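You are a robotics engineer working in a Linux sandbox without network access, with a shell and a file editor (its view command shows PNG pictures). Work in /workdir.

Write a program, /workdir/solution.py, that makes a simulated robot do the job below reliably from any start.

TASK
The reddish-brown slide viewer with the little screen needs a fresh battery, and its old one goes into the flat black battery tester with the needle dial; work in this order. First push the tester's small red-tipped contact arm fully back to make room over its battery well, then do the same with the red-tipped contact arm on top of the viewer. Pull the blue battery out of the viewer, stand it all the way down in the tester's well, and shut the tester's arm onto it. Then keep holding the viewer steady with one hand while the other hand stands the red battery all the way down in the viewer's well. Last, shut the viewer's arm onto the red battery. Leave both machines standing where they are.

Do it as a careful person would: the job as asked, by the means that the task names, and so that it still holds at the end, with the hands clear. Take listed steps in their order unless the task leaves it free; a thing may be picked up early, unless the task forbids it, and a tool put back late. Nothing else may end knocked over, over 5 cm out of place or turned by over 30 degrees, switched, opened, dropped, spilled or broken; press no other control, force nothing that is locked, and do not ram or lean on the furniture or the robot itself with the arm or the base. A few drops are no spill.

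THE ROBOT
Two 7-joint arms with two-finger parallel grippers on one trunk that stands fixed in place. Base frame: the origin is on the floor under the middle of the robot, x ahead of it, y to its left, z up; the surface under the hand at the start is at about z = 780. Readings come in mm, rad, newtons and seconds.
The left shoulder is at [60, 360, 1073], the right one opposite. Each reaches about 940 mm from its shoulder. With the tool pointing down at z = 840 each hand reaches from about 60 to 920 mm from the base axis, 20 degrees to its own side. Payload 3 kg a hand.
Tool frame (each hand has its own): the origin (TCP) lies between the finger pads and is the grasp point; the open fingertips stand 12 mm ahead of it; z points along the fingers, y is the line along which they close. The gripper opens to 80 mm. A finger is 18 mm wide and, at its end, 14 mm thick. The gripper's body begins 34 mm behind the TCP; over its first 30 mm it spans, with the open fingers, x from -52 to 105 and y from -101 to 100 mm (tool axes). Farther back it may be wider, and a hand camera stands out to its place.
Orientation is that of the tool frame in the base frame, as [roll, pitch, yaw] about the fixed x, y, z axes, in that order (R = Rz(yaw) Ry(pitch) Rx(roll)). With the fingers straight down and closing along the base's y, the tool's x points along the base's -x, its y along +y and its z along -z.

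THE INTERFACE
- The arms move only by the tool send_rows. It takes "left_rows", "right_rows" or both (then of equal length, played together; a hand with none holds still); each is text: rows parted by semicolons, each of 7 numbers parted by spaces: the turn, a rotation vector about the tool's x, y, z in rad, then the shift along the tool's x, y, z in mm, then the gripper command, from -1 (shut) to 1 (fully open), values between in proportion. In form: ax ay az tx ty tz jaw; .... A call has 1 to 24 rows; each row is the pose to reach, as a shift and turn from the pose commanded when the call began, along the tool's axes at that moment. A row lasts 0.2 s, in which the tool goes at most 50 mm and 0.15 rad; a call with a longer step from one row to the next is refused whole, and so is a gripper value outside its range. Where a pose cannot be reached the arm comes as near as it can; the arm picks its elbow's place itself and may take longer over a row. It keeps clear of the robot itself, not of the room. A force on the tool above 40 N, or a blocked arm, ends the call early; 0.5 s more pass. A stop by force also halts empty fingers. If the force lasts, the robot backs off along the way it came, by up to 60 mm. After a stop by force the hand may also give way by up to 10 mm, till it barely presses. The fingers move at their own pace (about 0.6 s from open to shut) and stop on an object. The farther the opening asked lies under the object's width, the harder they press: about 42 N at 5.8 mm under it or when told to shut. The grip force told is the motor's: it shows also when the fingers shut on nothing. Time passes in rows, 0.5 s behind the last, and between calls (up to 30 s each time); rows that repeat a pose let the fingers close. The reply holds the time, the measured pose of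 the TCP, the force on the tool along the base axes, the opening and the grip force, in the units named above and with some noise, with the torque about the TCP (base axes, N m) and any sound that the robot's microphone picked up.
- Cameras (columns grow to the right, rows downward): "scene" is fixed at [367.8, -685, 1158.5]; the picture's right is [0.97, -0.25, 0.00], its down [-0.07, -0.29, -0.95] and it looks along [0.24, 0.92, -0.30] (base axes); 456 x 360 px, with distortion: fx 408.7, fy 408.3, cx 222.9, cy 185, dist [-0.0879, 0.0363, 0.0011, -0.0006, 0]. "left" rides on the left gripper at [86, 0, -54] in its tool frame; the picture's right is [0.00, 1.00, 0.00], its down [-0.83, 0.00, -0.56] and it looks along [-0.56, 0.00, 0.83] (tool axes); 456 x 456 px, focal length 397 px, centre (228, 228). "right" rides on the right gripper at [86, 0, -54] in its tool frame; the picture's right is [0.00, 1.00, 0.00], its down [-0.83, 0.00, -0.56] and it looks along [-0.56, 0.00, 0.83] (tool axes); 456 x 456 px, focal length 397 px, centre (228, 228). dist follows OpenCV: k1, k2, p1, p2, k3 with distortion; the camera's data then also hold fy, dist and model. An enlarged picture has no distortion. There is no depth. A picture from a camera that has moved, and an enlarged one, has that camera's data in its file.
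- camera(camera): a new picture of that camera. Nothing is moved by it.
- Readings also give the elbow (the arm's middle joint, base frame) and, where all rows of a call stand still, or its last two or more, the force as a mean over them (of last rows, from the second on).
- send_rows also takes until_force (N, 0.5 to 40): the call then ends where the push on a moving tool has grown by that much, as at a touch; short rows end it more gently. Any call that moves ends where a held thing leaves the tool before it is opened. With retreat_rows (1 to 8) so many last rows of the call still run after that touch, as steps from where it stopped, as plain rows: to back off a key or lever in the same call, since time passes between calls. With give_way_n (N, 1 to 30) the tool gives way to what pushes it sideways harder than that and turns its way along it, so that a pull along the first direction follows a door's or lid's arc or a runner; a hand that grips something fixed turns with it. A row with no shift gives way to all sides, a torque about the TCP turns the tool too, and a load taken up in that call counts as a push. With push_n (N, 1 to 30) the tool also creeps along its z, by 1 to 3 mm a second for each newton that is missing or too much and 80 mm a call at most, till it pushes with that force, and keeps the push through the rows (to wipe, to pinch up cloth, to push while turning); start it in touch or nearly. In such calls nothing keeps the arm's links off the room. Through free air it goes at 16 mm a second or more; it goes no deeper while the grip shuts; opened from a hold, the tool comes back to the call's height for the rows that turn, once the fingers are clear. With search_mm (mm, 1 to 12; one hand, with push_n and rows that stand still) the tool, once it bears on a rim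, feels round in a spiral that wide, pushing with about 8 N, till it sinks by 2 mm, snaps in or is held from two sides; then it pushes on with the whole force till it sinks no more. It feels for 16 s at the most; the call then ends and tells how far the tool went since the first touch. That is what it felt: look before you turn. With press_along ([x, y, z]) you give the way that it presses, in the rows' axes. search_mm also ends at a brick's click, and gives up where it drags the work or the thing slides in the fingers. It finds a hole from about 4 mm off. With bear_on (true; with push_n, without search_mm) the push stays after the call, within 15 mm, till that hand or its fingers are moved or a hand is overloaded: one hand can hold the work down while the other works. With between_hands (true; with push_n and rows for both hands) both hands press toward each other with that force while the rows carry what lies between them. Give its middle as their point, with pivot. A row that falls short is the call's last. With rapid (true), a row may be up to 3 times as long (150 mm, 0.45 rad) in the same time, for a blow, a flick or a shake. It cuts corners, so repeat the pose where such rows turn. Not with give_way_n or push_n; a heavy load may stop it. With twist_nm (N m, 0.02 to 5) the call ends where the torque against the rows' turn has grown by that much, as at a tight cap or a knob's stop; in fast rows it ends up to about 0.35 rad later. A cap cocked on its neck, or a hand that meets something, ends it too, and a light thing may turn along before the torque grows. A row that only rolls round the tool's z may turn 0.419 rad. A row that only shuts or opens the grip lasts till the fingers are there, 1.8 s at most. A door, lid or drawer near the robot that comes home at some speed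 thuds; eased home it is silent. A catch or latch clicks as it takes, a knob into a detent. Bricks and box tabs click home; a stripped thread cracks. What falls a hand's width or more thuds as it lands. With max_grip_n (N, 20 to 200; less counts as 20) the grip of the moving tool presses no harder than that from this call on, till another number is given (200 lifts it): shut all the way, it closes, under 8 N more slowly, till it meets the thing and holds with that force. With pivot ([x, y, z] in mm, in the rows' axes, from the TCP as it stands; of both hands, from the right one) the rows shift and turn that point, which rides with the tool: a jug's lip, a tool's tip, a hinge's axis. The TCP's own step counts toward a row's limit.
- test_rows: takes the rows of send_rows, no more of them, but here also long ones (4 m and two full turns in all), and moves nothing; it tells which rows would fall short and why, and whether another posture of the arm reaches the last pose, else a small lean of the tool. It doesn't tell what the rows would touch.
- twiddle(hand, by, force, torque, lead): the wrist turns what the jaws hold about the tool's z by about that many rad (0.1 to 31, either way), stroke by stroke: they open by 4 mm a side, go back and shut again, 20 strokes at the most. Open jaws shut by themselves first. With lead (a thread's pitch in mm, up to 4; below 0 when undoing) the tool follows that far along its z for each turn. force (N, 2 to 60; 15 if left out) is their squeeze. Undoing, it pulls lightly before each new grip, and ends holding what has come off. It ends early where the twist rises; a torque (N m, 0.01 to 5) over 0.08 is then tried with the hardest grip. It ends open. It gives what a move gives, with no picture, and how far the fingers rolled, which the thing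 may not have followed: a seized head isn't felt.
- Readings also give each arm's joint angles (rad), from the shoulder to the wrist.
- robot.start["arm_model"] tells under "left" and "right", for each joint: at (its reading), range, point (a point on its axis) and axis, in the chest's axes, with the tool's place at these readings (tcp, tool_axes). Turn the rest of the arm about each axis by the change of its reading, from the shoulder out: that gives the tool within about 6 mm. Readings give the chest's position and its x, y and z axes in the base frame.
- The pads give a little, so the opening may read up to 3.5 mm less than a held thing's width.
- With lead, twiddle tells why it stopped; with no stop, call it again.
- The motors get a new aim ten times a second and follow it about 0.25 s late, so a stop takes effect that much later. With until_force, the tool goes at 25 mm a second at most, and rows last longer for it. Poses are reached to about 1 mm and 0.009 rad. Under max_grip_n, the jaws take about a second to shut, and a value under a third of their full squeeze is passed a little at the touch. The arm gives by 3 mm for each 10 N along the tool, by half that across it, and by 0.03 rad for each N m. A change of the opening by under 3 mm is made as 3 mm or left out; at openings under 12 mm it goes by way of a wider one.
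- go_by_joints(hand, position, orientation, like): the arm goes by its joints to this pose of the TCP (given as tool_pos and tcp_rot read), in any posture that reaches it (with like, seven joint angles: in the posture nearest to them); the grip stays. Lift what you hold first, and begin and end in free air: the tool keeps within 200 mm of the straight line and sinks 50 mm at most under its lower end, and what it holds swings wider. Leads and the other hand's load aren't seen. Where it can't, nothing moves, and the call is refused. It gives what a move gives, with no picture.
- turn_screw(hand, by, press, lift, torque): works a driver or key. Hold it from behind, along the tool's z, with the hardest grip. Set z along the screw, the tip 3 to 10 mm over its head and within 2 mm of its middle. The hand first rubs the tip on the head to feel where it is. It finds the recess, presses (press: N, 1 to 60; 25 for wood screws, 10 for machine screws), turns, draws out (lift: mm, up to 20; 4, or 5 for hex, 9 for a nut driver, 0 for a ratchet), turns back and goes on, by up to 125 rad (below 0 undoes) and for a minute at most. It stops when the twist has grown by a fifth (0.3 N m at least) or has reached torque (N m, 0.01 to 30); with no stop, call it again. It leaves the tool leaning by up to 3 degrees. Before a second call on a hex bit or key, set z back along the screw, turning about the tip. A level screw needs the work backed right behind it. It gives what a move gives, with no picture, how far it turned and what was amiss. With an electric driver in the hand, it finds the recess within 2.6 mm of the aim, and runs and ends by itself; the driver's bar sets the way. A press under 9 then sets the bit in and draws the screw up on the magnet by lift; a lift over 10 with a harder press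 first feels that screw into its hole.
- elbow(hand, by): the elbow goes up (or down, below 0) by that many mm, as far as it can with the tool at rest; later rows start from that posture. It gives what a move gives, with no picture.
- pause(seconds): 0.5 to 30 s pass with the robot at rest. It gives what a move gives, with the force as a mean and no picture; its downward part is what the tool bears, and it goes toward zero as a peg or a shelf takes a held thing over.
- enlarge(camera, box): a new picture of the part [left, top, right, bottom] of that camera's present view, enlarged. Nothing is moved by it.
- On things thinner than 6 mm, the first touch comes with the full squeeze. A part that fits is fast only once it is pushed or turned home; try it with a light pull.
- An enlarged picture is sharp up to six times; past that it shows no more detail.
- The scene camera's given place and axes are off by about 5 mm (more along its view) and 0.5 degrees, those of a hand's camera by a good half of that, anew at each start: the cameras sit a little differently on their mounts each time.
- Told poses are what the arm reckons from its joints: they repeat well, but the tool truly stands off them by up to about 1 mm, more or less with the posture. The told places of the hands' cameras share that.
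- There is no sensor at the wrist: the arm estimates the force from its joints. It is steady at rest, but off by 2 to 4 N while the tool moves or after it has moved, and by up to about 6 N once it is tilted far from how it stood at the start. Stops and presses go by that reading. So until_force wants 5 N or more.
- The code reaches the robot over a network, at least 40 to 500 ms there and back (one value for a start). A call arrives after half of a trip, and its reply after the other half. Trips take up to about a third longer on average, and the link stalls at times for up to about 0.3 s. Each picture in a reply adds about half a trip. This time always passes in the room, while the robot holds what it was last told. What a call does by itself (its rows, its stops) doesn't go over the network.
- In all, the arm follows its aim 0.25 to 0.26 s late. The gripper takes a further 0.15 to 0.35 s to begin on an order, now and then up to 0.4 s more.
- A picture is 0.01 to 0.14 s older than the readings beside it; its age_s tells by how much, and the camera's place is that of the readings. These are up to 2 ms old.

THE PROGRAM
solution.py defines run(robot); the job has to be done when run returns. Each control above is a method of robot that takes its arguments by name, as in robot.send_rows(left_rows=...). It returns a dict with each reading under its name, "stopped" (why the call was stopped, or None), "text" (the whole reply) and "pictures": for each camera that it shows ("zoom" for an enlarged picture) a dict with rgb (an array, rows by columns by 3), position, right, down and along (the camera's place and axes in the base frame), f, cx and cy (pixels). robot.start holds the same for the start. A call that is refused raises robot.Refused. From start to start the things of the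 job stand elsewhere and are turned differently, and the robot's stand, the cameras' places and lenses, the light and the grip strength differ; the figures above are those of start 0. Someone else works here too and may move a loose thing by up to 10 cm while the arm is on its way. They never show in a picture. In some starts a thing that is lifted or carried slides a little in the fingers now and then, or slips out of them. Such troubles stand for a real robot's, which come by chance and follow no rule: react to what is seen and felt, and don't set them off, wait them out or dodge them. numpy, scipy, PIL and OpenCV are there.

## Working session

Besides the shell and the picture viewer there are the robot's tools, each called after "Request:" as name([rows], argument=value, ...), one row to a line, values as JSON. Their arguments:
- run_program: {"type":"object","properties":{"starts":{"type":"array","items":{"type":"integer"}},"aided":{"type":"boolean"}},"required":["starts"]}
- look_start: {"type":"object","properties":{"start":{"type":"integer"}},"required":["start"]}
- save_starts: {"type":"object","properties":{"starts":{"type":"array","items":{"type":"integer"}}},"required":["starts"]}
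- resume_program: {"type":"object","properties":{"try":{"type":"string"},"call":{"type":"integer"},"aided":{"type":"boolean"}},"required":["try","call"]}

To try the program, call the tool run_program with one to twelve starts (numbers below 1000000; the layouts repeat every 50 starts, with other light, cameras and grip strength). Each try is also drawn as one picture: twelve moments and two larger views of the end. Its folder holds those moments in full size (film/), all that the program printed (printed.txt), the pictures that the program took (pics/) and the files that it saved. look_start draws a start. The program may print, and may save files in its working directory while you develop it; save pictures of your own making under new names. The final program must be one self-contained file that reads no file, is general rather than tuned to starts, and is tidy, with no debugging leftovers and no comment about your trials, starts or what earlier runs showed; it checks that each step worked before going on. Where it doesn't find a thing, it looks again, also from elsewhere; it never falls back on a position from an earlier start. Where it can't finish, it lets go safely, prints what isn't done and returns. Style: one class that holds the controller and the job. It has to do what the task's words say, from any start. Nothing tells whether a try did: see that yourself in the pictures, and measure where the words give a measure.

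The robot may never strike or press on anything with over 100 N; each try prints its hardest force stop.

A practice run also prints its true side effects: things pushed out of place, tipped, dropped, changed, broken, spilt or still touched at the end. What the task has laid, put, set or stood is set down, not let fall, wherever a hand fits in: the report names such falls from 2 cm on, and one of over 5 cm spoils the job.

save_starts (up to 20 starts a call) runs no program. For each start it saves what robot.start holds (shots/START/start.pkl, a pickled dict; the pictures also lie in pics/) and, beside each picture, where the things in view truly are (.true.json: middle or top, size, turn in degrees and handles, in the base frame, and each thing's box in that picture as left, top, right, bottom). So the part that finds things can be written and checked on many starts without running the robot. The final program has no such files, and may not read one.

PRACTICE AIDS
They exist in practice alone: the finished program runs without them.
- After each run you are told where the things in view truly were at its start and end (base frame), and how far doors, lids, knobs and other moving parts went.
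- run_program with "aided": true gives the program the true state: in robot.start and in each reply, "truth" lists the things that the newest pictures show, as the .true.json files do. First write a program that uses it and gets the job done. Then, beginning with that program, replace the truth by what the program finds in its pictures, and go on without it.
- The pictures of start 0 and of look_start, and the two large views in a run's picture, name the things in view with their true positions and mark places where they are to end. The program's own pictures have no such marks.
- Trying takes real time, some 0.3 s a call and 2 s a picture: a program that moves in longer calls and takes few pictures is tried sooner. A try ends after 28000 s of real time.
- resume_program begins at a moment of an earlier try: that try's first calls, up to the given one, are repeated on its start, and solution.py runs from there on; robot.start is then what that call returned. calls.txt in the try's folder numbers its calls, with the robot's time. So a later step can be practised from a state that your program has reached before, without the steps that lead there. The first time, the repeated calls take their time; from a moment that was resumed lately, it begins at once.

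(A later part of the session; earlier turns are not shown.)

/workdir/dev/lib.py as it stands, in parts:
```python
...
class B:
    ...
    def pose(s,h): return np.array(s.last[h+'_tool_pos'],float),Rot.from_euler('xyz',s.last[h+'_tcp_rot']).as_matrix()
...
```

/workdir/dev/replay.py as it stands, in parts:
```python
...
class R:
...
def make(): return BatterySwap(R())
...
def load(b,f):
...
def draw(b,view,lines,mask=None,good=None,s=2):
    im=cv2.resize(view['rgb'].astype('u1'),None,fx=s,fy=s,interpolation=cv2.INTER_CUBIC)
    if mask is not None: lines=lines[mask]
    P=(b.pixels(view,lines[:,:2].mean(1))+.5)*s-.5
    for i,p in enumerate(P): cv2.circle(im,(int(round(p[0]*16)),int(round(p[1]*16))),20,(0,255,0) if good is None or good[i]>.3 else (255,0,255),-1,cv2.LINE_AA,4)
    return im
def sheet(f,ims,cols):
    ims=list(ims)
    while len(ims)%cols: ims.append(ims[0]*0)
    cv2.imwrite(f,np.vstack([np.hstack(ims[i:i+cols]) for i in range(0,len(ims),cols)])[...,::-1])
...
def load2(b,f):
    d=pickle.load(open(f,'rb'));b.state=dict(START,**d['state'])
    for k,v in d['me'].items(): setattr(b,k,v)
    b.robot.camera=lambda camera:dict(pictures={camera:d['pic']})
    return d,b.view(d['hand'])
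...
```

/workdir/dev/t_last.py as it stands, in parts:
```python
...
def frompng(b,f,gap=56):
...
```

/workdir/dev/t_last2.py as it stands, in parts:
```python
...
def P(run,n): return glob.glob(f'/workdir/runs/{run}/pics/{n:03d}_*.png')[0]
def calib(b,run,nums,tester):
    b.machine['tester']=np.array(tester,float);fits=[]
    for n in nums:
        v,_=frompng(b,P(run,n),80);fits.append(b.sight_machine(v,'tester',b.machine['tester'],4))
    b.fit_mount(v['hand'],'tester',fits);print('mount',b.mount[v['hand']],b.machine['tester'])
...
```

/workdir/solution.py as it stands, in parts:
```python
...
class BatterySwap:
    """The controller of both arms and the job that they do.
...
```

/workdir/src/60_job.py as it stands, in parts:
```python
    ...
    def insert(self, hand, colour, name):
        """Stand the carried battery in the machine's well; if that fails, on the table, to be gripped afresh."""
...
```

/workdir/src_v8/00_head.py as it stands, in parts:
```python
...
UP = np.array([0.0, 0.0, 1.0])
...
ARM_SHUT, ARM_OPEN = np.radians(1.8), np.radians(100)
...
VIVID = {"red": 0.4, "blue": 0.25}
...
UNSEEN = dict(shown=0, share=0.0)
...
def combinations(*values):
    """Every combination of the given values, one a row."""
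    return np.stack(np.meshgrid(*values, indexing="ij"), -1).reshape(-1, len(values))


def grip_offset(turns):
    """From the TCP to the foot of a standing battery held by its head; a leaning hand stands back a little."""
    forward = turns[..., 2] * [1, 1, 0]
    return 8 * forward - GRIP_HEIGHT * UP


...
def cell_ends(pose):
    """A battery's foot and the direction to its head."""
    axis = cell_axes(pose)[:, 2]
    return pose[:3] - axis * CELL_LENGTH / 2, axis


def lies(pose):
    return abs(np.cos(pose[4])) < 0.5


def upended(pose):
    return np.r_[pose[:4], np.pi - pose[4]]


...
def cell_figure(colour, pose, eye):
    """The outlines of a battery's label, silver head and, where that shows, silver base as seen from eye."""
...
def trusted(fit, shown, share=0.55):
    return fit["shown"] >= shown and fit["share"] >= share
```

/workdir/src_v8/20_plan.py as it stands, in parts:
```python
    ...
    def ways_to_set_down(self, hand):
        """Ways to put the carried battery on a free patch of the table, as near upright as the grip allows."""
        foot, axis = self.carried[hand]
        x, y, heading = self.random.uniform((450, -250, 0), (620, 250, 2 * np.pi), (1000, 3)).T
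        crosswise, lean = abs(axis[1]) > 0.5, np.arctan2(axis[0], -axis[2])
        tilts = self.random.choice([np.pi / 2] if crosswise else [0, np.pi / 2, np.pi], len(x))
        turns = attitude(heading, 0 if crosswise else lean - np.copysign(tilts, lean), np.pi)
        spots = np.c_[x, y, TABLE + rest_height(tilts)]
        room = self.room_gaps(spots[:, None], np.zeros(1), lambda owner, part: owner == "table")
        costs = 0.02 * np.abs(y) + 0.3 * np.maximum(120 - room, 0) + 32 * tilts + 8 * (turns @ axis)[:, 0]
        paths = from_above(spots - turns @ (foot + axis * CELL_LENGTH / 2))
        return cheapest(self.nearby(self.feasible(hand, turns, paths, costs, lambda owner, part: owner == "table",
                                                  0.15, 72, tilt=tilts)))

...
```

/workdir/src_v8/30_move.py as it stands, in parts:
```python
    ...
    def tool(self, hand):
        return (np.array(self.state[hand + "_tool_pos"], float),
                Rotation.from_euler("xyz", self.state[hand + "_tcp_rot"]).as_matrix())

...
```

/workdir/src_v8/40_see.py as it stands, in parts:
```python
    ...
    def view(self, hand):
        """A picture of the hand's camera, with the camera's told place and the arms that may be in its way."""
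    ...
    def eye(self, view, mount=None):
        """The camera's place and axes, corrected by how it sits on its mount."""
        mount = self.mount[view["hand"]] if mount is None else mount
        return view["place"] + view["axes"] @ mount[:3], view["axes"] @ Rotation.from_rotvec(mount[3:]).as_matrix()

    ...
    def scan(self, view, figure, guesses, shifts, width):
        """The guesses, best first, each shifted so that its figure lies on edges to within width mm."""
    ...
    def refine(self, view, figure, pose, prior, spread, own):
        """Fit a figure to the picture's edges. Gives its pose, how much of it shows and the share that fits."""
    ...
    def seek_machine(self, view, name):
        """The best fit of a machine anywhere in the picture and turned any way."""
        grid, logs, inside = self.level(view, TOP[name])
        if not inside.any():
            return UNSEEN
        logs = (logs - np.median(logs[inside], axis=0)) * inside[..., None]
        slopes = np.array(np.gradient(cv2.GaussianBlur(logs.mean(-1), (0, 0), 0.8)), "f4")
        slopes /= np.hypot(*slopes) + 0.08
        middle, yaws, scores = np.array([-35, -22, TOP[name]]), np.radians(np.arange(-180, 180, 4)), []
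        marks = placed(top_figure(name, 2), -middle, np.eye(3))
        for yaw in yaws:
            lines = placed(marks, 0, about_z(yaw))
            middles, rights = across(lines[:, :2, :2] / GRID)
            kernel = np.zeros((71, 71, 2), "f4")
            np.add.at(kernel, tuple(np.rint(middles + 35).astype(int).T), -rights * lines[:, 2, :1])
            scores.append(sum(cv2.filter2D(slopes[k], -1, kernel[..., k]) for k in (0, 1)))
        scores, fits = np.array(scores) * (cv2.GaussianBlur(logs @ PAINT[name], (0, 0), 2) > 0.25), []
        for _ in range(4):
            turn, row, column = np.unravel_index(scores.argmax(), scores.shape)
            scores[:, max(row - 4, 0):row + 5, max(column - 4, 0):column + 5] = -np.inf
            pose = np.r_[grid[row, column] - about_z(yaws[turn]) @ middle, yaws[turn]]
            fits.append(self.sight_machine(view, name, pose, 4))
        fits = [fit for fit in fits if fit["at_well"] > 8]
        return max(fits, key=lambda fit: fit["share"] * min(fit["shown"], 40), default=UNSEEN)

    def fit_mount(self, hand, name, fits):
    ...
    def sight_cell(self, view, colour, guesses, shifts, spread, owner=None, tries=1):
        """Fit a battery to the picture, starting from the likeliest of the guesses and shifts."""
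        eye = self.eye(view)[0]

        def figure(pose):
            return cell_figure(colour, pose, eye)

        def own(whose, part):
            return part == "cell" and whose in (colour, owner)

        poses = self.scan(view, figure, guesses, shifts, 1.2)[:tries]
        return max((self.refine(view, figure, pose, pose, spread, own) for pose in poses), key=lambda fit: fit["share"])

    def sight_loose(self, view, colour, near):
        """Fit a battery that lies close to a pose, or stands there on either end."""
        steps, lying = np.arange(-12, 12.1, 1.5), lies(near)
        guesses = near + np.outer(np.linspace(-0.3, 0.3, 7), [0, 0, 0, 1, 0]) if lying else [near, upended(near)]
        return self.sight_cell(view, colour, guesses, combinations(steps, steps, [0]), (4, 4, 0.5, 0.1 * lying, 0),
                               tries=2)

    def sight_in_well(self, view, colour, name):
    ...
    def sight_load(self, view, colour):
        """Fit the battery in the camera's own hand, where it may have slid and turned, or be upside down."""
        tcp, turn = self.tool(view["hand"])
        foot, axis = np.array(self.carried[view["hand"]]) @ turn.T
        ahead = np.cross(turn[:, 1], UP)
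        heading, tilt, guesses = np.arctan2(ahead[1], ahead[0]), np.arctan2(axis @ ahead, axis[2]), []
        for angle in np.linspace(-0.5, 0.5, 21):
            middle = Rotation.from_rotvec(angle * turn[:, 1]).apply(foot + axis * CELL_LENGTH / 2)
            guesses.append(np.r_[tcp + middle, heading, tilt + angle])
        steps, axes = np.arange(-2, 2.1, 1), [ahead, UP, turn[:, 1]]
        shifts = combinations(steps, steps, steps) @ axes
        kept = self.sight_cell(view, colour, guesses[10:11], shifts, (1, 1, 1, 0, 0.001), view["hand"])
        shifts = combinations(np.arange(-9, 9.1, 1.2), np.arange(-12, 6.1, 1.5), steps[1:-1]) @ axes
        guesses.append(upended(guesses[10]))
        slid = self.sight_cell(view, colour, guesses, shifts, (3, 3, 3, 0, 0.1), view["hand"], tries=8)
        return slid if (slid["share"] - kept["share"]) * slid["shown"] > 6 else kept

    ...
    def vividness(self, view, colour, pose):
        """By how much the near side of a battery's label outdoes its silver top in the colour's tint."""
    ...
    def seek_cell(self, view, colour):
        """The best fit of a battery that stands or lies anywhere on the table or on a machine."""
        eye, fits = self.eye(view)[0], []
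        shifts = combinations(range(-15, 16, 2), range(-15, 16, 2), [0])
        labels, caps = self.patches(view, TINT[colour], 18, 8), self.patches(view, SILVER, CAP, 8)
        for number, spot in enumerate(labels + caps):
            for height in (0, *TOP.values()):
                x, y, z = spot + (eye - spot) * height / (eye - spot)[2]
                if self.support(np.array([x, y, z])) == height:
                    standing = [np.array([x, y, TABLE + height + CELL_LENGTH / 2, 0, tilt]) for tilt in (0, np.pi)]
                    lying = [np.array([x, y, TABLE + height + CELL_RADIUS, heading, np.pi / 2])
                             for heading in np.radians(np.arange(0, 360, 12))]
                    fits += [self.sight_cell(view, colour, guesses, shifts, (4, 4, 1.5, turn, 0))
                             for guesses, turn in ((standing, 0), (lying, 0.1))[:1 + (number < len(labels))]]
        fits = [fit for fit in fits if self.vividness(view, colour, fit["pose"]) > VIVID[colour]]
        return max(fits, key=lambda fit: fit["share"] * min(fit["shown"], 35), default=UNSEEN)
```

```bash
cd /workdir/dev; export OMP_NUM_THREADS=1; cat > t_ends.py <<'EOF'
from replay import *
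np.set_printoptions(precision=2,suppress=True)
out=[]
fs=sorted(glob.glob('/workdir/runs/0[23]*/*_lower.pkl'))[int(sys.argv[1])::2]
for f in fs:
    b=make();d,v=load2(b,f);hand=d['hand']
    if not b.carried[hand] or not d['truth']: continue
    tcp,turn=b.tool(hand);B=[t for t in d['truth'] if t['name']=='battery']
    if not B: continue
    B=min(B,key=lambda t:np.linalg.norm(t['centre']-tcp))
    if np.linalg.norm(B['centre']-tcp)>45: continue
    col='red' if b.loaded['tester'] else 'blue'
    foot,axis=np.array(b.carried[hand])@turn.T
    ahead=np.cross(turn[:,1],UP);ahead/=np.linalg.norm(ahead)
    heading,tilt,guesses=np.arctan2(ahead[1],ahead[0]),np.arctan2(axis@ahead,axis[2]),[]
    for angle in np.linspace(-.5,.5,21):
        m=Rotation.from_rotvec(angle*turn[:,1]).apply(foot+axis*25);guesses.append(np.r_[tcp+m,heading,tilt+angle])
    steps,axes=np.arange(-2,2.1,1),[ahead,UP,turn[:,1]]
    kept=b.sight_cell(v,col,guesses[10:11],combinations(steps,steps,steps)@axes,(1,1,1,0,.001),hand)
    sh=combinations(np.arange(-9,9.1,1.2),np.arange(-12,6.1,1.5),steps[1:-1])@axes
    slid=b.sight_cell(v,col,guesses,sh,(3,3,3,0,.1),hand,tries=8)
    up=b.sight_cell(v,col,[upended(guesses[10])],sh,(3,3,3,0,.1),hand)
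    way=b.eye(v)[0]-guesses[10][:3];off=np.degrees(np.arccos(way@axis/np.linalg.norm(way)))
    out.append(dict(f=f,col=col,off=off,B=B,ahead=ahead,**{k:{q:x[q] for q in('shown','share','pose')} for k,x in dict(kept=kept,slid=slid,up=up).items()}))
pickle.dump(out,open('/tmp/ends%s.pkl'%sys.argv[1],'wb'))
EOF
python3 t_ends.py 0 & python3 t_ends.py 1; wait
cat > t_ends2.py <<'EOF'
import pickle,numpy as np
D=pickle.load(open('/tmp/ends0.pkl','rb'))+pickle.load(open('/tmp/ends1.pkl','rb'))
print(len(D))
for lo,hi in((0,20),(20,26),(26,33),(33,40),(40,55),(55,120)):
    E=[d for d in D if lo<=d['off']<hi and d['B']['tilt']<30]
    if not E: continue
    best=lambda d:d['slid'] if (d['slid']['share']-d['kept']['share'])*d['slid']['shown']>6 else d['kept']
    m=np.array([d['up']['share']-max(d['slid']['share'],d['kept']['share']) for d in E])
    k=np.array([d['kept']['share'] for d in E])
    err=np.array([np.linalg.norm((best(d)['pose'][:3]-d['B']['centre'])[:2]) for d in E])
    te=np.array([abs(np.degrees(abs(best(d)['pose'][4]))-d['B']['tilt']) for d in E])
    print(lo,hi,'n',len(E),'kept share %.2f..%.2f med %.2f'%(k.min(),k.max(),np.median(k)),'| up-best max %.2f med %.2f'%(m.max(),np.median(m)),'| xy err med %.1f max %.1f'%(np.median(err),err.max()),'tilt err max %.1f'%te.max(),'slid chosen',sum(best(d) is d['slid'] for d in E))
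for d in D:
    if d['B']['tilt']>=30: print(d['f'],d['off'],d['B']['tilt'],d['kept'],d['slid'],d['up'])
EOF
python3 t_ends2.py
```

```text
239
0 20 n 17 kept share 0.41..0.71 med 0.49 | up-best max -0.06 med -0.16 | xy err med 1.4 max 2.1 tilt err max 2.0 slid chosen 5
20 26 n 24 kept share 0.43..0.83 med 0.61 | up-best max -0.03 med -0.19 | xy err med 1.0 max 2.8 tilt err max 0.9 slid chosen 0
26 33 n 14 kept share 0.52..0.85 med 0.67 | up-best max -0.03 med -0.20 | xy err med 1.8 max 3.2 tilt err max 0.6 slid chosen 1
33 40 n 36 kept share 0.38..0.91 med 0.65 | up-best max -0.05 med -0.21 | xy err med 0.9 max 2.1 tilt err max 1.0 slid chosen 0
40 55 n 93 kept share 0.41..0.93 med 0.72 | up-best max -0.12 med -0.27 | xy err med 1.1 max 3.5 tilt err max 4.1 slid chosen 8
55 120 n 55 kept share 0.44..0.95 med 0.72 | up-best max 0.08 med -0.16 | xy err med 1.6 max 5.0 tilt err max 3.9 slid chosen 3
```

```bash
cd /workdir/dev; export OMP_NUM_THREADS=1; cat > t_ends3.py <<'EOF'
import sys
sys.path.insert(0,'/workdir/dev')
from t_last2 import *
F=lambda f:'shown %3.0f share %.2f %s'%(f['shown'],f['share'],np.round(f.get('pose',0),2))
def three(b,v,col):
    hand=v['hand'];tcp,turn=b.tool(hand)
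    foot,axis=np.array(b.carried[hand])@turn.T
    ahead=np.cross(turn[:,1],UP);ahead/=np.linalg.norm(ahead)
    heading,tilt,guesses=np.arctan2(ahead[1],ahead[0]),np.arctan2(axis@ahead,axis[2]),[]
    for angle in np.linspace(-.5,.5,21):
        m=Rotation.from_rotvec(angle*turn[:,1]).apply(foot+axis*25);guesses.append(np.r_[tcp+m,heading,tilt+angle])
    steps,axes=np.arange(-2,2.1,1),[ahead,UP,turn[:,1]]
    kept=b.sight_cell(v,col,guesses[10:11],combinations(steps,steps,steps)@axes,(1,1,1,0,.001),hand)
    sh=combinations(np.arange(-9,9.1,1.2),np.arange(-12,6.1,1.5),steps[1:-1])@axes
    slid=b.sight_cell(v,col,guesses,sh,(3,3,3,0,.1),hand,tries=8)
    sh=combinations(np.arange(-9,9.1,1.2),np.arange(-18,6.1,1.5),steps[1:-1])@axes
    up=b.sight_cell(v,col,[upended(guesses[10])],sh,(3,3,3,0,.1),hand)
    way=b.eye(v)[0]-guesses[10][:3];off=np.degrees(np.arccos(way@axis/np.linalg.norm(way)))
    print('off %.0f'%off,'kept %.2f slid %.2f'%(kept['share'],slid['share']),'up',F(up),'belief',guesses[10][:3])
run='038_start517'
b=make();calib(b,run,(11,14,16),[635,190,780,-np.pi/2]);b.machine['viewer']=np.array([660,-54,780,np.radians(171)]);b.angle={'tester':ARM_OPEN,'viewer':ARM_OPEN};b.loaded['viewer']=None
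for n in (128,134,140,144,147,150,152,156,158,171):
    b.carried['left']=(np.array([23.64,0,36.104]),np.array([-.623,0,-.782]))
    v,tcp=frompng(b,P(run,n),24);three(b,v,'blue')
print('start 40')
b=make();b.loaded['viewer']=None
for n in(257,261,270,282,302,324):
    v,tcp=frompng(b,P('028_start40',n),25);turn=b.tool('right')[1];b.carried['right']=(grip_offset(turn)@turn,UP@turn)
    v,tcp=frompng(b,P('028_start40',n),25);three(b,v,'red')
EOF
python3 t_ends3.py
cat > t_ends4.py <<'EOF'
from replay import *
np.set_printoptions(precision=2,suppress=True)
steps=np.arange(-12,12.1,1.5);S_=combinations(steps,steps,[0])
for f in sorted(glob.glob('/workdir/runs/0[123]*/*_pick.pkl')):
    b=make();d,v=load2(b,f)
    if not d['truth'] or not b.loose: continue
    col='blue' if 'blue' in b.loose else 'red'
    p=b.loose[col]
    if len(p)<5 or not lies(p): continue
    B=[t for t in d['truth'] if t['name']=='battery']
    if not B: continue
    B=min(B,key=lambda t:np.linalg.norm(t['centre']-p[:3]))
    a=b.sight_loose(v,col,p)
    q=a['pose']+np.r_[-12.85*cell_ends(a['pose'])[1],np.pi,0]
    r=b.sight_loose(v,col,q)
    way=b.eye(v)[0]-p[:3];off=np.degrees(np.arccos(way@cell_ends(p)[1]/np.linalg.norm(way)))
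    print(f[14:].ljust(38),col.ljust(4),'off %3.0f'%off,'belief %.0f %.2f err %.1f | reversed %.0f %.2f err %.1f | margin %.2f'%(a['shown'],a['share'],np.linalg.norm(a['pose'][:3]-B['centre']),r['shown'],r['share'],np.linalg.norm(r['pose'][:3]-B['centre']),a['share']-r['share']))
EOF
python3 t_ends4.py
```

```text
mount [ 0.233  0.215  0.706  0.004 -0.001 -0.001] [635.04  191.281 780.     -1.569]
off 86 kept 0.41 slid 0.42 up shown  64 share 0.36 [640.54 192.02 892.19   0.1    3.04] belief [640.038 190.933 904.37 ]
off 86 kept 0.37 slid 0.44 up shown  62 share 0.37 [640.85 191.92 891.83   0.2    3.03] belief [640.867 190.562 904.221]
off 86 kept 0.38 slid 0.45 up shown  62 share 0.34 [640.35 191.77 892.6    0.17   3.03] belief [640.718 190.412 904.793]
off 86 kept 0.44 slid 0.48 up shown  63 share 0.31 [640.36 191.86 892.64   0.24   3.03] belief [640.902 190.682 904.699]
off 86 kept 0.41 slid 0.43 up shown  47 share 0.54 [641.17 190.6  837.41   0.24   3.19] belief [639.703 189.38  851.521]
off 86 kept 0.49 slid 0.50 up shown  64 share 0.40 [637.76 190.28 892.04   0.24   3.03] belief [638.496 189.31  904.02 ]
off 86 kept 0.45 slid 0.47 up shown  47 share 0.60 [640.34 189.99 837.69   0.24   3.17] belief [638.809 188.857 851.715]
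off 86 kept 0.46 slid 0.51 up shown  64 share 0.40 [637.49 190.6  892.16   0.24   3.04] belief [638.304 189.773 904.106]
off 86 kept 0.46 slid 0.48 up shown  49 share 0.56 [638.89 189.69 837.42   0.24   3.18] belief [637.605 188.869 851.307]
off 86 kept 0.53 slid 0.55 up shown  64 share 0.40 [636.53 192.18 892.23   0.24   3.05] belief [637.004 191.371 904.202]
start 40
off 33 kept 0.33 slid 0.34 up shown  82 share 0.70 [ 711.1  -207.37  939.16   -2.93    3.14] belief [ 706.513 -212.204  936.165]
off 40 kept 0.23 slid 0.45 up shown  75 share 0.26 [ 704.79 -210.28  928.8    -2.77    3.14] belief [ 712.927 -210.522  945.148]
off 40 kept 0.27 slid 0.45 up shown  74 share 0.32 [ 710.64 -211.57  929.55   -2.77    3.11] belief [ 718.881 -211.703  944.685]
off 40 kept 0.22 slid 0.27 up shown  79 share 0.24 [ 732.77 -207.52  898.05   -2.77    3.07] belief [ 726.437 -212.645  892.64 ]
off 37 kept 0.28 slid 0.36 up shown  75 share 0.30 [ 727.37 -210.48  924.26   -2.74    3.14] belief [ 734.624 -211.398  940.526]
off 37 kept 0.36 slid 0.47 up shown  75 share 0.33 [489.42  -6.98 880.97  -2.39   3.14] belief [495.062  -6.493 896.979]
014_start68/27_right_pick.pkl          blue off 119 belief 82 0.65 err 0.9 | reversed 68 0.53 err 12.6 | margin 0.13
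014_start68/28_right_pick.pkl          blue off 131 belief 82 0.69 err 1.4 | reversed 68 0.59 err 12.2 | margin 0.10
014_start68/29_right_pick.pkl          blue off 144 belief 47 0.54 err 1.0 | reversed 55 0.41 err 14.6 | margin 0.12
014_start68/35_right_pick.pkl          blue off  90 belief 64 0.79 err 1.4 | reversed 63 0.61 err 2.6 | margin 0.18
014_start68/36_right_pick.pkl          blue off  90 belief 66 0.74 err 1.0 | reversed 66 0.69 err 2.4 | margin 0.05
014_start68/37_right_pick.pkl          blue off  90 belief 54 0.81 err 1.0 | reversed 68 0.59 err 13.5 | margin 0.22
022_start53/47_left_pick.pkl           red  off  90 belief 63 0.74 err 1.2 | reversed 63 0.67 err 12.1 | margin 0.07
022_start53/48_left_pick.pkl           red  off  89 belief 65 0.79 err 1.8 | reversed 66 0.66 err 12.4 | margin 0.13
022_start53/49_left_pick.pkl           red  off  89 belief 67 0.78 err 2.1 | reversed 67 0.65 err 12.4 | margin 0.13
024_start80/37_left_pick.pkl           red  off  87 belief 63 0.85 err 1.9 | reversed 64 0.67 err 12.3 | margin 0.19
024_start80/38_left_pick.pkl           red  off  87 belief 65 0.84 err 2.1 | reversed 66 0.68 err 12.2 | margin 0.15
024_start80/39_left_pick.pkl           red  off  86 belief 67 0.87 err 2.3 | reversed 67 0.67 err 11.8 | margin 0.19
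030_start40/13_right_pick.pkl          red  off  88 belief 63 0.77 err 0.5 | reversed 64 0.66 err 13.2 | margin 0.11
030_start40/14_right_pick.pkl          red  off  87 belief 65 0.80 err 1.0 | reversed 66 0.64 err 13.3 | margin 0.15
030_start40/15_right_pick.pkl          red  off  87 belief 67 0.81 err 1.1 | reversed 67 0.67 err 13.4 | margin 0.14
036_start352/27_left_pick.pkl          blue off  88 belief 63 0.77 err 1.9 | reversed 63 0.61 err 3.1 | margin 0.15
036_start352/28_left_pick.pkl          blue off  88 belief 66 0.77 err 1.6 | reversed 66 0.66 err 3.0 | margin 0.10
036_start352/46_left_pick.pkl          red  off  89 belief 63 0.77 err 2.2 | reversed 63 0.61 err 12.7 | margin 0.16
036_start352/47_left_pick.pkl          red  off  88 belief 66 0.81 err 1.8 | reversed 66 0.61 err 12.4 | margin 0.20
036_start355/23_left_pick.pkl          blue off  89 belief 63 0.87 err 2.1 | reversed 63 0.72 err 13.6 | margin 0.15
036_start355/24_left_pick.pkl          blue off  89 belief 66 0.90 err 2.0 | reversed 66 0.64 err 3.0 | margin 0.26
036_start355/36_left_pick.pkl          red  off  89 belief 63 0.72 err 1.9 | reversed 63 0.57 err 13.5 | margin 0.15
036_start355/37_left_pick.pkl          red  off  89 belief 66 0.64 err 2.2 | reversed 66 0.57 err 13.4 | margin 0.08
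036_start362/23_right_pick.pkl         blue off  89 belief 63 0.83 err 1.1 | reversed 63 0.68 err 13.9 | margin 0.16
036_start362/24_right_pick.pkl         blue off  89 belief 66 0.89 err 1.2 | reversed 66 0.68 err 14.0 | margin 0.21
036_start362/37_right_pick.pkl         red  off  89 belief 63 0.86 err 1.4 | reversed 63 0.66 err 14.1 | margin 0.20
036_start362/38_right_pick.pkl         red  off  88 belief 65 0.88 err 1.5 | reversed 66 0.67 err 14.2 | margin 0.21
036_start363/25_right_pick.pkl         blue off  44 belief 68 0.81 err 0.8 | reversed 82 0.55 err 12.3 | margin 0.26
036_start363/26_right_pick.pkl         blue off  27 belief 68 0.84 err 0.7 | reversed 82 0.53 err 12.1 | margin 0.31
036_start363/49_right_pick.pkl         red  off  88 belief 63 0.73 err 2.5 | reversed 63 0.60 err 15.0 | margin 0.13
036_start363/50_right_pick.pkl         red  off  86 belief 65 0.73 err 2.4 | reversed 66 0.61 err 15.0 | margin 0.11
036_start363/63_right_pick.pkl         red  off 131 belief 82 0.70 err 3.0 | reversed 68 0.66 err 10.0 | margin 0.04
036_start363/64_right_pick.pkl         red  off 149 belief 82 0.77 err 1.6 | reversed 68 0.67 err 10.8 | margin 0.10
036_start363/67_right_pick.pkl         red  off  44 belief 68 0.69 err 0.5 | reversed 82 0.54 err 13.0 | margin 0.15
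036_start363/68_right_pick.pkl         red  off  27 belief 68 0.63 err 1.1 | reversed 82 0.44 err 13.0 | margin 0.20
036_start363/79_left_pick.pkl          red  off  70 belief 67 0.71 err 2.9 | reversed 81 0.48 err 11.1 | margin 0.23
036_start363/80_left_pick.pkl          red  off  63 belief 68 0.80 err 2.8 | reversed 82 0.52 err 11.6 | margin 0.28
036_start363/83_right_pick.pkl         red  off  44 belief 68 0.73 err 0.7 | reversed 82 0.57 err 12.2 | margin 0.16
036_start363/84_right_pick.pkl         red  off  26 belief 68 0.63 err 0.7 | reversed 82 0.46 err 11.2 | margin 0.17
036_start364/25_right_pick.pkl         blue off  42 belief 68 0.84 err 1.3 | reversed 82 0.61 err 11.4 | margin 0.23
036_start364/26_right_pick.pkl         blue off  24 belief 68 0.89 err 1.0 | reversed 82 0.66 err 10.6 | margin 0.23
036_start364/46_right_pick.pkl         red  off  89 belief 63 0.77 err 0.4 | reversed 63 0.64 err 13.0 | margin 0.13
036_start364/47_right_pick.pkl         red  off  89 belief 65 0.74 err 0.4 | reversed 66 0.65 err 13.1 | margin 0.09
036_start365/26_right_pick.pkl         blue off  90 belief 63 0.92 err 2.5 | reversed 63 0.74 err 3.7 | margin 0.18
036_start365/27_right_pick.pkl         blue off  89 belief 66 0.86 err 2.1 | reversed 66 0.70 err 15.0 | margin 0.16
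036_start365/42_right_pick.pkl         red  off  89 belief 63 0.79 err 2.3 | reversed 63 0.66 err 14.9 | margin 0.13
036_start365/43_right_pick.pkl         red  off  89 belief 66 0.76 err 2.3 | reversed 66 0.66 err 15.0 | margin 0.11
036_start366/31_left_pick.pkl          blue off  41 belief 68 0.64 err 0.6 | reversed 82 0.51 err 13.2 | margin 0.13
036_start366/32_left_pick.pkl          blue off  23 belief 68 0.70 err 1.0 | reversed 82 0.62 err 12.5 | margin 0.08
036_start366/50_right_pick.pkl         red  off  88 belief 63 0.94 err 2.1 | reversed 64 0.68 err 14.2 | margin 0.26
036_start366/51_right_pick.pkl         red  off  87 belief 65 0.96 err 1.8 | reversed 66 0.71 err 14.1 | margin 0.25
036_start367/26_right_pick.pkl         blue off  90 belief 63 0.80 err 1.1 | reversed 63 0.69 err 14.0 | margin 0.11
036_start367/27_right_pick.pkl         blue off  90 belief 65 0.80 err 1.3 | reversed 66 0.66 err 14.1 | margin 0.13
036_start367/42_left_pick.pkl          red  off  88 belief 63 0.87 err 1.9 | reversed 63 0.65 err 12.4 | margin 0.22
036_start367/43_left_pick.pkl          red  off  87 belief 65 0.86 err 2.4 | reversed 66 0.64 err 12.6 | margin 0.22
```

```bash
cd /workdir; cp -r src src_v9_before 2>/dev/null; python3 - <<'EOF'
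import re
def sub(f,a,b):
    s=open(f).read();assert s.count(a)==1,(f,a,s.count(a));open(f,'w').write(s.replace(a,b))
sub('src/00_head.py','''    return np.r_[pose[:4], np.pi - pose[4]]
''','''    return np.r_[pose[:3], pose[3] + np.pi, np.pi - pose[4]]
''')
sub('src/00_head.py','''    return fit["shown"] >= shown and fit["share"] >= share
''','''    return fit["shown"] >= shown and fit["share"] >= share


def best_fit(fits, enough=35):
    """The fit with the greatest share; one of which less than enough shows counts for less."""
    return max(fits, key=lambda fit: fit["share"] * min(fit["shown"], enough), default=UNSEEN)
''')
sub('src/20_plan.py','''        """Ways to put the carried battery on a free patch of the table, as near upright as the grip allows."""
        foot, axis = self.carried[hand]
        x, y, heading = self.random.uniform((450, -250, 0), (620, 250, 2 * np.pi), (1000, 3)).T
''','''        """Ways to put the carried battery down in line with the tester, as near upright as the grip allows."""
        (foot, axis), line = self.carried[hand], self.machine["tester"][0]
        x, y, heading = self.random.uniform((line - 90, -250, 0), (line + 50, 250, 2 * np.pi), (1000, 3)).T
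''')
sub('src/40_see.py','''        fits = [fit for fit in fits if fit["at_well"] > 8]
        return max(fits, key=lambda fit: fit["share"] * min(fit["shown"], 40), default=UNSEEN)
''','''        return best_fit((fit for fit in fits if fit["at_well"] > 8), 40)
''')
sub('src/40_see.py','''        return max((self.refine(view, figure, pose, pose, spread, own) for pose in poses), key=lambda fit: fit["share"])
''','''        return best_fit(self.refine(view, figure, pose, pose, spread, own) for pose in poses)
''')
sub('src/40_see.py','''        """Fit a battery that lies close to a pose, or stands there on either end."""
        steps, lying = np.arange(-12, 12.1, 1.5), lies(near)
        guesses = near + np.outer(np.linspace(-0.3, 0.3, 7), [0, 0, 0, 1, 0]) if lying else [near, upended(near)]
        return self.sight_cell(view, colour, guesses, combinations(steps, steps, [0]), (4, 4, 0.5, 0.1 * lying, 0),
                               tries=2)
''','''        """Fit a battery that stands or lies close to a pose, either way round."""
        steps, lying = np.arange(-15, 15.1, 1.5), lies(near)
        swivels = np.outer(np.linspace(-0.3, 0.3, 7) if lying else [0], [0, 0, 0, 1, 0])
        return best_fit(self.sight_cell(view, colour, pose + swivels, combinations(steps, steps, [0]),
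                                        (4, 4, 0.5, 0.1 * lying, 0), tries=2) for pose in (near, upended(near)))
''')
sub('src/40_see.py','''        guesses.append(upended(guesses[10]))
        slid = self.sight_cell(view, colour, guesses, shifts, (3, 3, 3, 0, 0.1), view["hand"], tries=8)
        return slid''','''        slid, turned = (self.sight_cell(view, colour, poses, shifts, (3, 3, 3, 0, 0.1), view["hand"], tries=8)
                        for poses in (guesses, [upended(guesses[10])]))
        if turned["share"] > max(kept["share"], slid["share"]) + 0.15:
            return turned
        return slid''')
sub('src/40_see.py','''        fits = [fit for fit in fits if self.vividness(view, colour, fit["pose"]) > VIVID[colour]]
        return max(fits, key=lambda fit: fit["share"] * min(fit["shown"], 35), default=UNSEEN)
''','''        return best_fit(fit for fit in fits if self.vividness(view, colour, fit["pose"]) > VIVID[colour])
''')
EOF
./mk.sh; awk 'length>120' solution.py; cd dev; export OMP_NUM_THREADS=1; cat > t_ends5.py <<'EOF'
from replay import *
import importlib.util
sp=importlib.util.spec_from_file_location('old','/workdir/dev/solution_037.py');O=importlib.util.module_from_spec(sp);sp.loader.exec_module(O)
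np.set_printoptions(precision=2,suppress=True)
out=[]
steps=np.arange(-15,15.1,1.5);S_=combinations(steps,steps,[0])
fs=sorted(glob.glob('/workdir/runs/0[123]*/*_pick.pkl')+glob.glob('/workdir/runs/0[23]*/*_lower.pkl')+glob.glob('/workdir/runs/0[23]*/*_set_down.pkl'))[int(sys.argv[1])::2]
for f in fs:
    b=make();d,v=load2(b,f);o=O.BatterySwap(R());load2(o,f);hand=d['hand']
    B=[t for t in d['truth'] or [] if t['name']=='battery']
    if not B: continue
    rec=dict(f=f[14:])
    if f.endswith('pick.pkl'):
        if not b.loose: continue
        col='blue' if 'blue' in b.loose else 'red';p=b.loose[col]
        if len(p)<5: continue
        new,old=b.sight_loose(v,col,p),o.sight_loose(v,col,p);rec['kind']='lying' if lies(p) else 'standing'
        rec['flip']=b.sight_loose(v,col,upended(p))['pose']
        if not lies(p):
            rec['margin']=[b.sight_cell(v,col,[np.r_[p[:4],t]],S_,(4,4,.5,0,0))['share'] for t in(0,np.pi)]
            way=b.eye(v)[0]-p[:3];rec['off']=np.degrees(np.arccos(way[2]/np.linalg.norm(way)))
    else:
        if not b.carried[hand]: continue
        col='red' if b.loaded['tester'] else 'blue';p=b.tool(hand)[0]
        new,old=b.sight_load(v,col),o.sight_load(v,col);rec['kind']='held'
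    rec['B']=min(B,key=lambda t:np.linalg.norm(t['centre']-p[:3]));rec['p']=p
    for k,x in dict(new=new,old=old).items(): rec[k]={q:x[q] for q in('shown','share','pose')}
    out.append(rec)
pickle.dump(out,open('/tmp/e5_%s.pkl'%sys.argv[1],'wb'))
EOF
python3 t_ends5.py 0 & python3 t_ends5.py 1; wait
cat > t_ends6.py <<'EOF'
from replay import *
np.set_printoptions(precision=2,suppress=True)
D=pickle.load(open('/tmp/e5_0.pkl','rb'))+pickle.load(open('/tmp/e5_1.pkl','rb'))
ax=lambda p:cell_ends(p)[1]
for kind in('standing','lying','held'):
    E=[d for d in D if d['kind']==kind];print(kind,len(E))
    for d in E:
        dp=np.linalg.norm(d['new']['pose'][:3]-d['old']['pose'][:3]);da=np.degrees(np.arccos(np.clip(ax(d['new']['pose'])@ax(d['old']['pose']),-1,1)))
        if dp>1 or da>2: print('  differs',d['f'],'dp %.1f da %.0f'%(dp,da),*['%s %.0f %.2f err %.1f tilt %.0f'%(k,d[k]['shown'],d[k]['share'],np.linalg.norm(d[k]['pose'][:3]-d['B']['centre']),np.degrees(d[k]['pose'][4])) for k in('old','new')],'true tilt',d['B']['tilt'])
        if 'flip' in d and ax(d['flip'])@ax(d['new']['pose'])<.9 and d['new']['share']>.4: print('  wrong belief not corrected',d['f'],d['new'])
E=[d for d in D if 'margin' in d and np.linalg.norm(d['new']['pose'][:3]-d['B']['centre'])<6]
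for lo,hi in((0,10),(10,20),(20,30),(30,45),(45,100)):
    m=np.array([(d['margin'][0]-d['margin'][1])*(1 if d['B']['tilt']<90 else -1) for d in E if lo<=d['off']<hi])
    if len(m): print('standing off',lo,hi,'n',len(m),'margins',np.sort(m)[:6],'median %.2f'%np.median(m))
EOF
python3 t_ends6.py
```

```text
standing 292
  differs 027_start124/30_left_pick.pkl dp 3.3 da 0 old 65 0.07 err 48.6 tilt 0 new 66 0.08 err 46.5 tilt 0 true tilt 0
  differs 036_start363/31_right_pick.pkl dp 25.6 da 0 old 68 0.00 err 76.4 tilt 0 new 68 0.00 err 58.6 tilt 0 true tilt 0
  differs 022_start63/30_right_pick.pkl dp 3.0 da 0 old 68 0.00 err 89.1 tilt 0 new 68 0.00 err 89.8 tilt 0 true tilt 0
  differs 027_start100/29_right_pick.pkl dp 31.5 da 180 old 68 0.00 err 80.3 tilt 0 new 82 0.03 err 66.6 tilt 180 true tilt 0
  differs 027_start119/27_right_pick.pkl dp 4.5 da 180 old 68 0.00 err 87.1 tilt 0 new 82 0.02 err 83.7 tilt 180 true tilt 0
lying 55
held 246
  differs 036_start363/27_right_set_down.pkl dp 6.6 da 2 old 26 0.65 err 9.6 tilt 20 new 46 0.51 err 11.9 tilt 23 true tilt 2
standing off 10 20 n 49 margins [0.16 0.18 0.2  0.2  0.2  0.22] median 0.32
standing off 20 30 n 72 margins [0.21 0.26 0.36 0.37 0.4  0.4 ] median 0.51
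standing off 30 45 n 99 margins [0.33 0.35 0.36 0.39 0.47 0.47] median 0.61
standing off 45 100 n 65 margins [0.24 0.26 0.36 0.37 0.46 0.48] median 0.62
```

```bash
cd /workdir/dev; export OMP_NUM_THREADS=1; cat > t_ends7.py <<'EOF'
from replay import *
np.set_printoptions(precision=2,suppress=True)
b=make();d,v=load2(b,'/workdir/runs/036_start363/27_right_set_down.pkl')
ims=[]
def sc(view,colour,guesses,shifts,spread,owner=None,tries=1):
    eye=b.eye(view)[0];fig=lambda p:cell_figure(colour,p,eye)
    own=lambda w,p:p=='cell' and w in(colour,owner)
    fits=[b.refine(view,fig,p,p,spread,own) for p in b.scan(view,fig,guesses,shifts,1.2)[:tries]]
    for f in fits: print('      shown %.0f share %.2f'%(f['shown'],f['share']),f['pose'])
    print('     --');f=best_fit(fits);ims.append(draw(b,view,fig(f['pose']),f['mask'],f['trust'],1))
    return f
b.sight_cell=sc
b.sight_load(v,'blue');print([t for t in d['truth'] if t['name']=='battery'],b.tool('right')[0],b.carried)
sheet('/tmp/s.png',ims,3)
EOF
python3 t_ends7.py; grep -n -B8 -A8 "#27" ../runs/036_start363/log.txt | cut -c1-220
```

```text
      shown 60 share 0.30 [ 550.62 -205.12  887.87   -0.06    0.  ]
     --
      shown 26 share 0.65 [ 543.73 -204.59  889.08   -0.06    0.35]
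      shown 47 share 0.40 [ 542.31 -203.85  883.49   -0.06    0.39]
      shown 48 share 0.38 [ 541.92 -203.95  881.76   -0.06    0.4 ]
      shown 45 share 0.37 [ 545.99 -204.93  880.95   -0.06    0.1 ]
      shown 26 share 0.54 [ 547.95 -204.88  888.58   -0.06    0.15]
      shown 46 share 0.51 [ 542.15 -203.93  882.68   -0.06    0.39]
      shown 58 share 0.24 [ 549.78 -205.08  885.63   -0.06    0.  ]
      shown 52 share 0.25 [ 548.31 -205.24  878.47   -0.06   -0.08]
     --
      shown 57 share 0.46 [ 546.2  -204.36  877.75    3.08    3.04]
     --
[{'name': 'battery', 'centre': [553.0, -206.0, 887.0], 'size': [26.0, 26.0, 50.0], 'yaw': -85.0, 'tilt': 2, 'foot_top_z': [861.0, 912.0]}, {'name': 'battery', 'centre': [439.0, 62.0, 805.0], 'size': [26.0, 26.0, 50.0], 'yaw': 155.0, 'tilt': 0, 'foot_top_z': [780.0, 830.0]}] [ 556.8 -205.9  904.6] {'left': None, 'right': (array([-35.03,   0.  ,  19.22]), array([ 0.92, -0.  , -0.4 ]))}
62-  157  330  84   = sight_in_well #24 blue viewer -> fit(32 0.06 [479.7 -56.7 850.0 0.000 0.000]) ERR 40.7 -118.7 45.0 tilt 0.0 TRUE 0
63-  157  333  84   = seek_cell #24 blue -> fit(45 0.87 [660.0 -78.2 793.4 5.786 1.571]) ERR 0.0 0.8 0.4 tilt 90.0 TRUE 90
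64-  157  333  84  > pick blue tester
65-  163  340  86   = sight_loose #25 blue [660.0 -78.2 793.4 5.786 1.571] -> fit(68 0.81 [660.4 -78.5 793.4 5.788 1.571]) ERR 0.4 0.5 0.4 tilt 90.0 TRUE 90
66-  166  346  88   = sight_loose #26 blue [660.4 -78.5 793.4 5.788 1.571] -> fit(68 0.84 [660.5 -78.6 792.7 5.776 1.571]) ERR 0.5 0.4 -0.3 tilt 90.0 TRUE 90
67-  172  358  91   = grasp right [660.5 -78.6 792.7 5.776 1.571] 882.39 -> None w 24.8
68-  172  358  91  > insert right blue tester
69-  172  358  91   > set_down right blue
70:  177  371  93    = sight_load #27 blue -> fit(26 0.65 [543.7 -204.6 889.1 -0.063 0.352]) ERR -9.3 1.4 2.1 tilt 20.2 TRUE 2
71-  183  384  94    STOP set_down stopped in row 21 (right hand): the force on the tool changed by as much as was asked; the commanded pose now  short [0.334 -0.068 -8.3] F [-0.5, -3.1, 0.3]
72-  186  389  96    = release right 46.50 904.77 -> None 
73-  186  390  97   = sight_arm #28 tester -> fit(0 0.00 [608.7 191.8 845.0 0.253] tell 13.4) deg 14.5 TRUE 100.0
74-  191  398  99   = face tester 0.50 -> right 
75-  191  399 100   = sight_machine #29 tester fit(144 0.98 [586.7 190.5 780.3 -1.541]) ERR -1.3 0.5 0.3 yaw -0.3
76-  191  399 100   = sight_arm #29 tester -> fit(36 0.84 [607.1 191.2 845.4 1.743] tell 4.5) deg 99.9 TRUE 100.0
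77-  191  399 100  < insert right blue tester -> False 
78-  191  399 100  > pick blue tester
```

View /tmp/s.png

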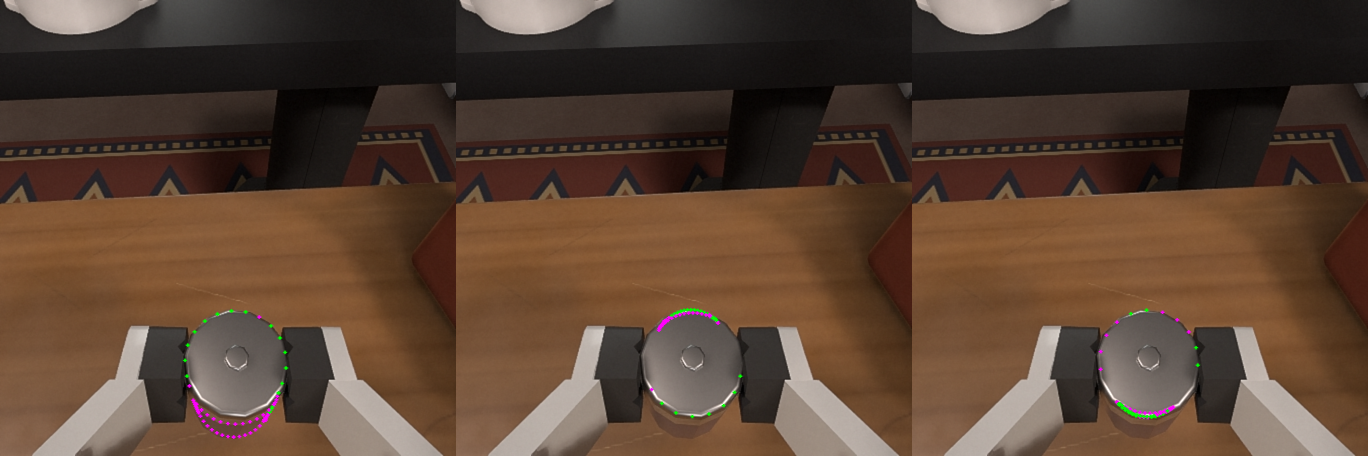

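```bash
cd /workdir/dev; export OMP_NUM_THREADS=1; cat > t_ends8.py <<'EOF'
from replay import *
np.set_printoptions(precision=2,suppress=True,linewidth=200)
D=pickle.load(open('/tmp/e5_0.pkl','rb'))+pickle.load(open('/tmp/e5_1.pkl','rb'))
rows=[]
for r in D:
    if r['kind']!='held': continue
    b=make();d,v=load2(b,'/workdir/runs/'+r['f']);col='red' if b.loaded['tester'] else 'blue'
    p=r['new']['pose'];tcp,turn=b.tool(d['hand']);foot,axis=np.array(b.carried[d['hand']])@turn.T
    way=b.eye(v)[0]-(tcp+foot+25*axis);off=np.degrees(np.arccos(way@axis/np.linalg.norm(way)))
    rows.append((off,b.vividness(v,col,p)/VIVID[col],np.linalg.norm(p[:3]-r['B']['centre']),abs(abs(np.degrees(p[4]))-r['B']['tilt']),r['new']['share'],col=='red',r['f'],r['B']['tilt']))
for lo,hi in((0,15),(15,20),(20,26),(26,33),(33,40),(40,55),(55,120)):
    for red in(0,1):
        x=[r[1] for r in rows if lo<=r[0]<hi and r[5]==red]
        if x: print(lo,hi,'red' if red else 'blue',len(x),np.sort(x)[:8],'median %.1f'%np.median(x))
for r in rows:
    if r[2]>4 or r[3]>2.5 or r[7]>2: print('off %.0f vivid %.1f err %.1f tilterr %.1f share %.2f'%r[:5],r[6],'true tilt',r[7])
EOF
python3 t_ends8.py
```

```text
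0 15 blue 3 [-2.72 -2.48  0.17] median -2.5
0 15 red 2 [0.94 1.14] median 1.0
15 20 blue 8 [0.86 1.11 1.42 2.21 2.54 3.14 3.67 3.79] median 2.4
15 20 red 9 [1.45 1.52 1.6  1.62 1.84 1.95 2.14 2.55] median 1.8
20 26 blue 16 [1.01 1.05 2.55 2.71 2.75 2.84 3.4  3.57] median 3.6
20 26 red 8 [1.84 2.44 2.56 2.56 2.66 2.83 2.97 3.3 ] median 2.6
26 33 blue 6 [-3.98  2.8   2.96  3.66  3.69  4.23] median 3.3
26 33 red 8 [2.14 2.16 2.68 2.69 2.85 2.97 3.02 3.03] median 2.8
33 40 blue 20 [-4.29 -4.13 -4.09 -3.94 -3.92 -3.69 -3.56 -3.2 ] median -0.4
33 40 red 16 [2.01 2.19 2.32 2.37 2.42 2.52 2.53 2.6 ] median 2.8
40 55 blue 42 [-3.63 -3.56 -3.53 -3.43 -3.42 -3.28 -3.21 -3.14] median 3.0
40 55 red 51 [1.74 1.89 2.04 2.18 2.2  2.2  2.26 2.29] median 3.0
55 120 blue 25 [2.12 2.25 2.33 2.35 2.42 2.63 2.64 2.68] median 3.0
55 120 red 32 [1.94 1.95 1.95 1.98 1.99 2.05 2.05 2.14] median 2.3
off 48 vivid 2.6 err 2.1 tilterr 3.5 share 0.80 027_start102/33_right_lower.pkl true tilt 0
off 73 vivid 2.3 err 5.0 tilterr 3.5 share 0.81 031_start92/39_right_lower.pkl true tilt 0
off 77 vivid 2.0 err 5.1 tilterr 3.9 share 0.76 031_start92/41_right_lower.pkl true tilt 4
off 75 vivid 3.6 err 2.4 tilterr 3.0 share 0.58 031_start97/21_right_lower.pkl true tilt 3
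off 11 vivid 0.2 err 11.9 tilterr 20.6 share 0.51 036_start363/27_right_set_down.pkl true tilt 2
off 9 vivid -2.7 err 3.6 tilterr 3.7 share 0.68 036_start364/27_right_set_down.pkl true tilt 3
off 41 vivid 2.7 err 4.9 tilterr 4.1 share 0.61 027_start120/34_right_lower.pkl true tilt 0
off 76 vivid 1.9 err 4.6 tilterr 3.9 share 0.79 031_start92/40_right_lower.pkl true tilt 4
off 73 vivid 3.5 err 3.1 tilterr 3.6 share 0.57 031_start97/20_right_lower.pkl true tilt 0
off 75 vivid 2.3 err 2.4 tilterr 2.9 share 0.44 031_start97/22_right_lower.pkl true tilt 3
off 84 vivid 2.2 err 1.1 tilterr 0.0 share 0.75 036_start363/52_right_lower.pkl true tilt 5
off 9 vivid -2.5 err 2.4 tilterr 4.3 share 0.66 036_start366/33_left_set_down.pkl true tilt 1
```

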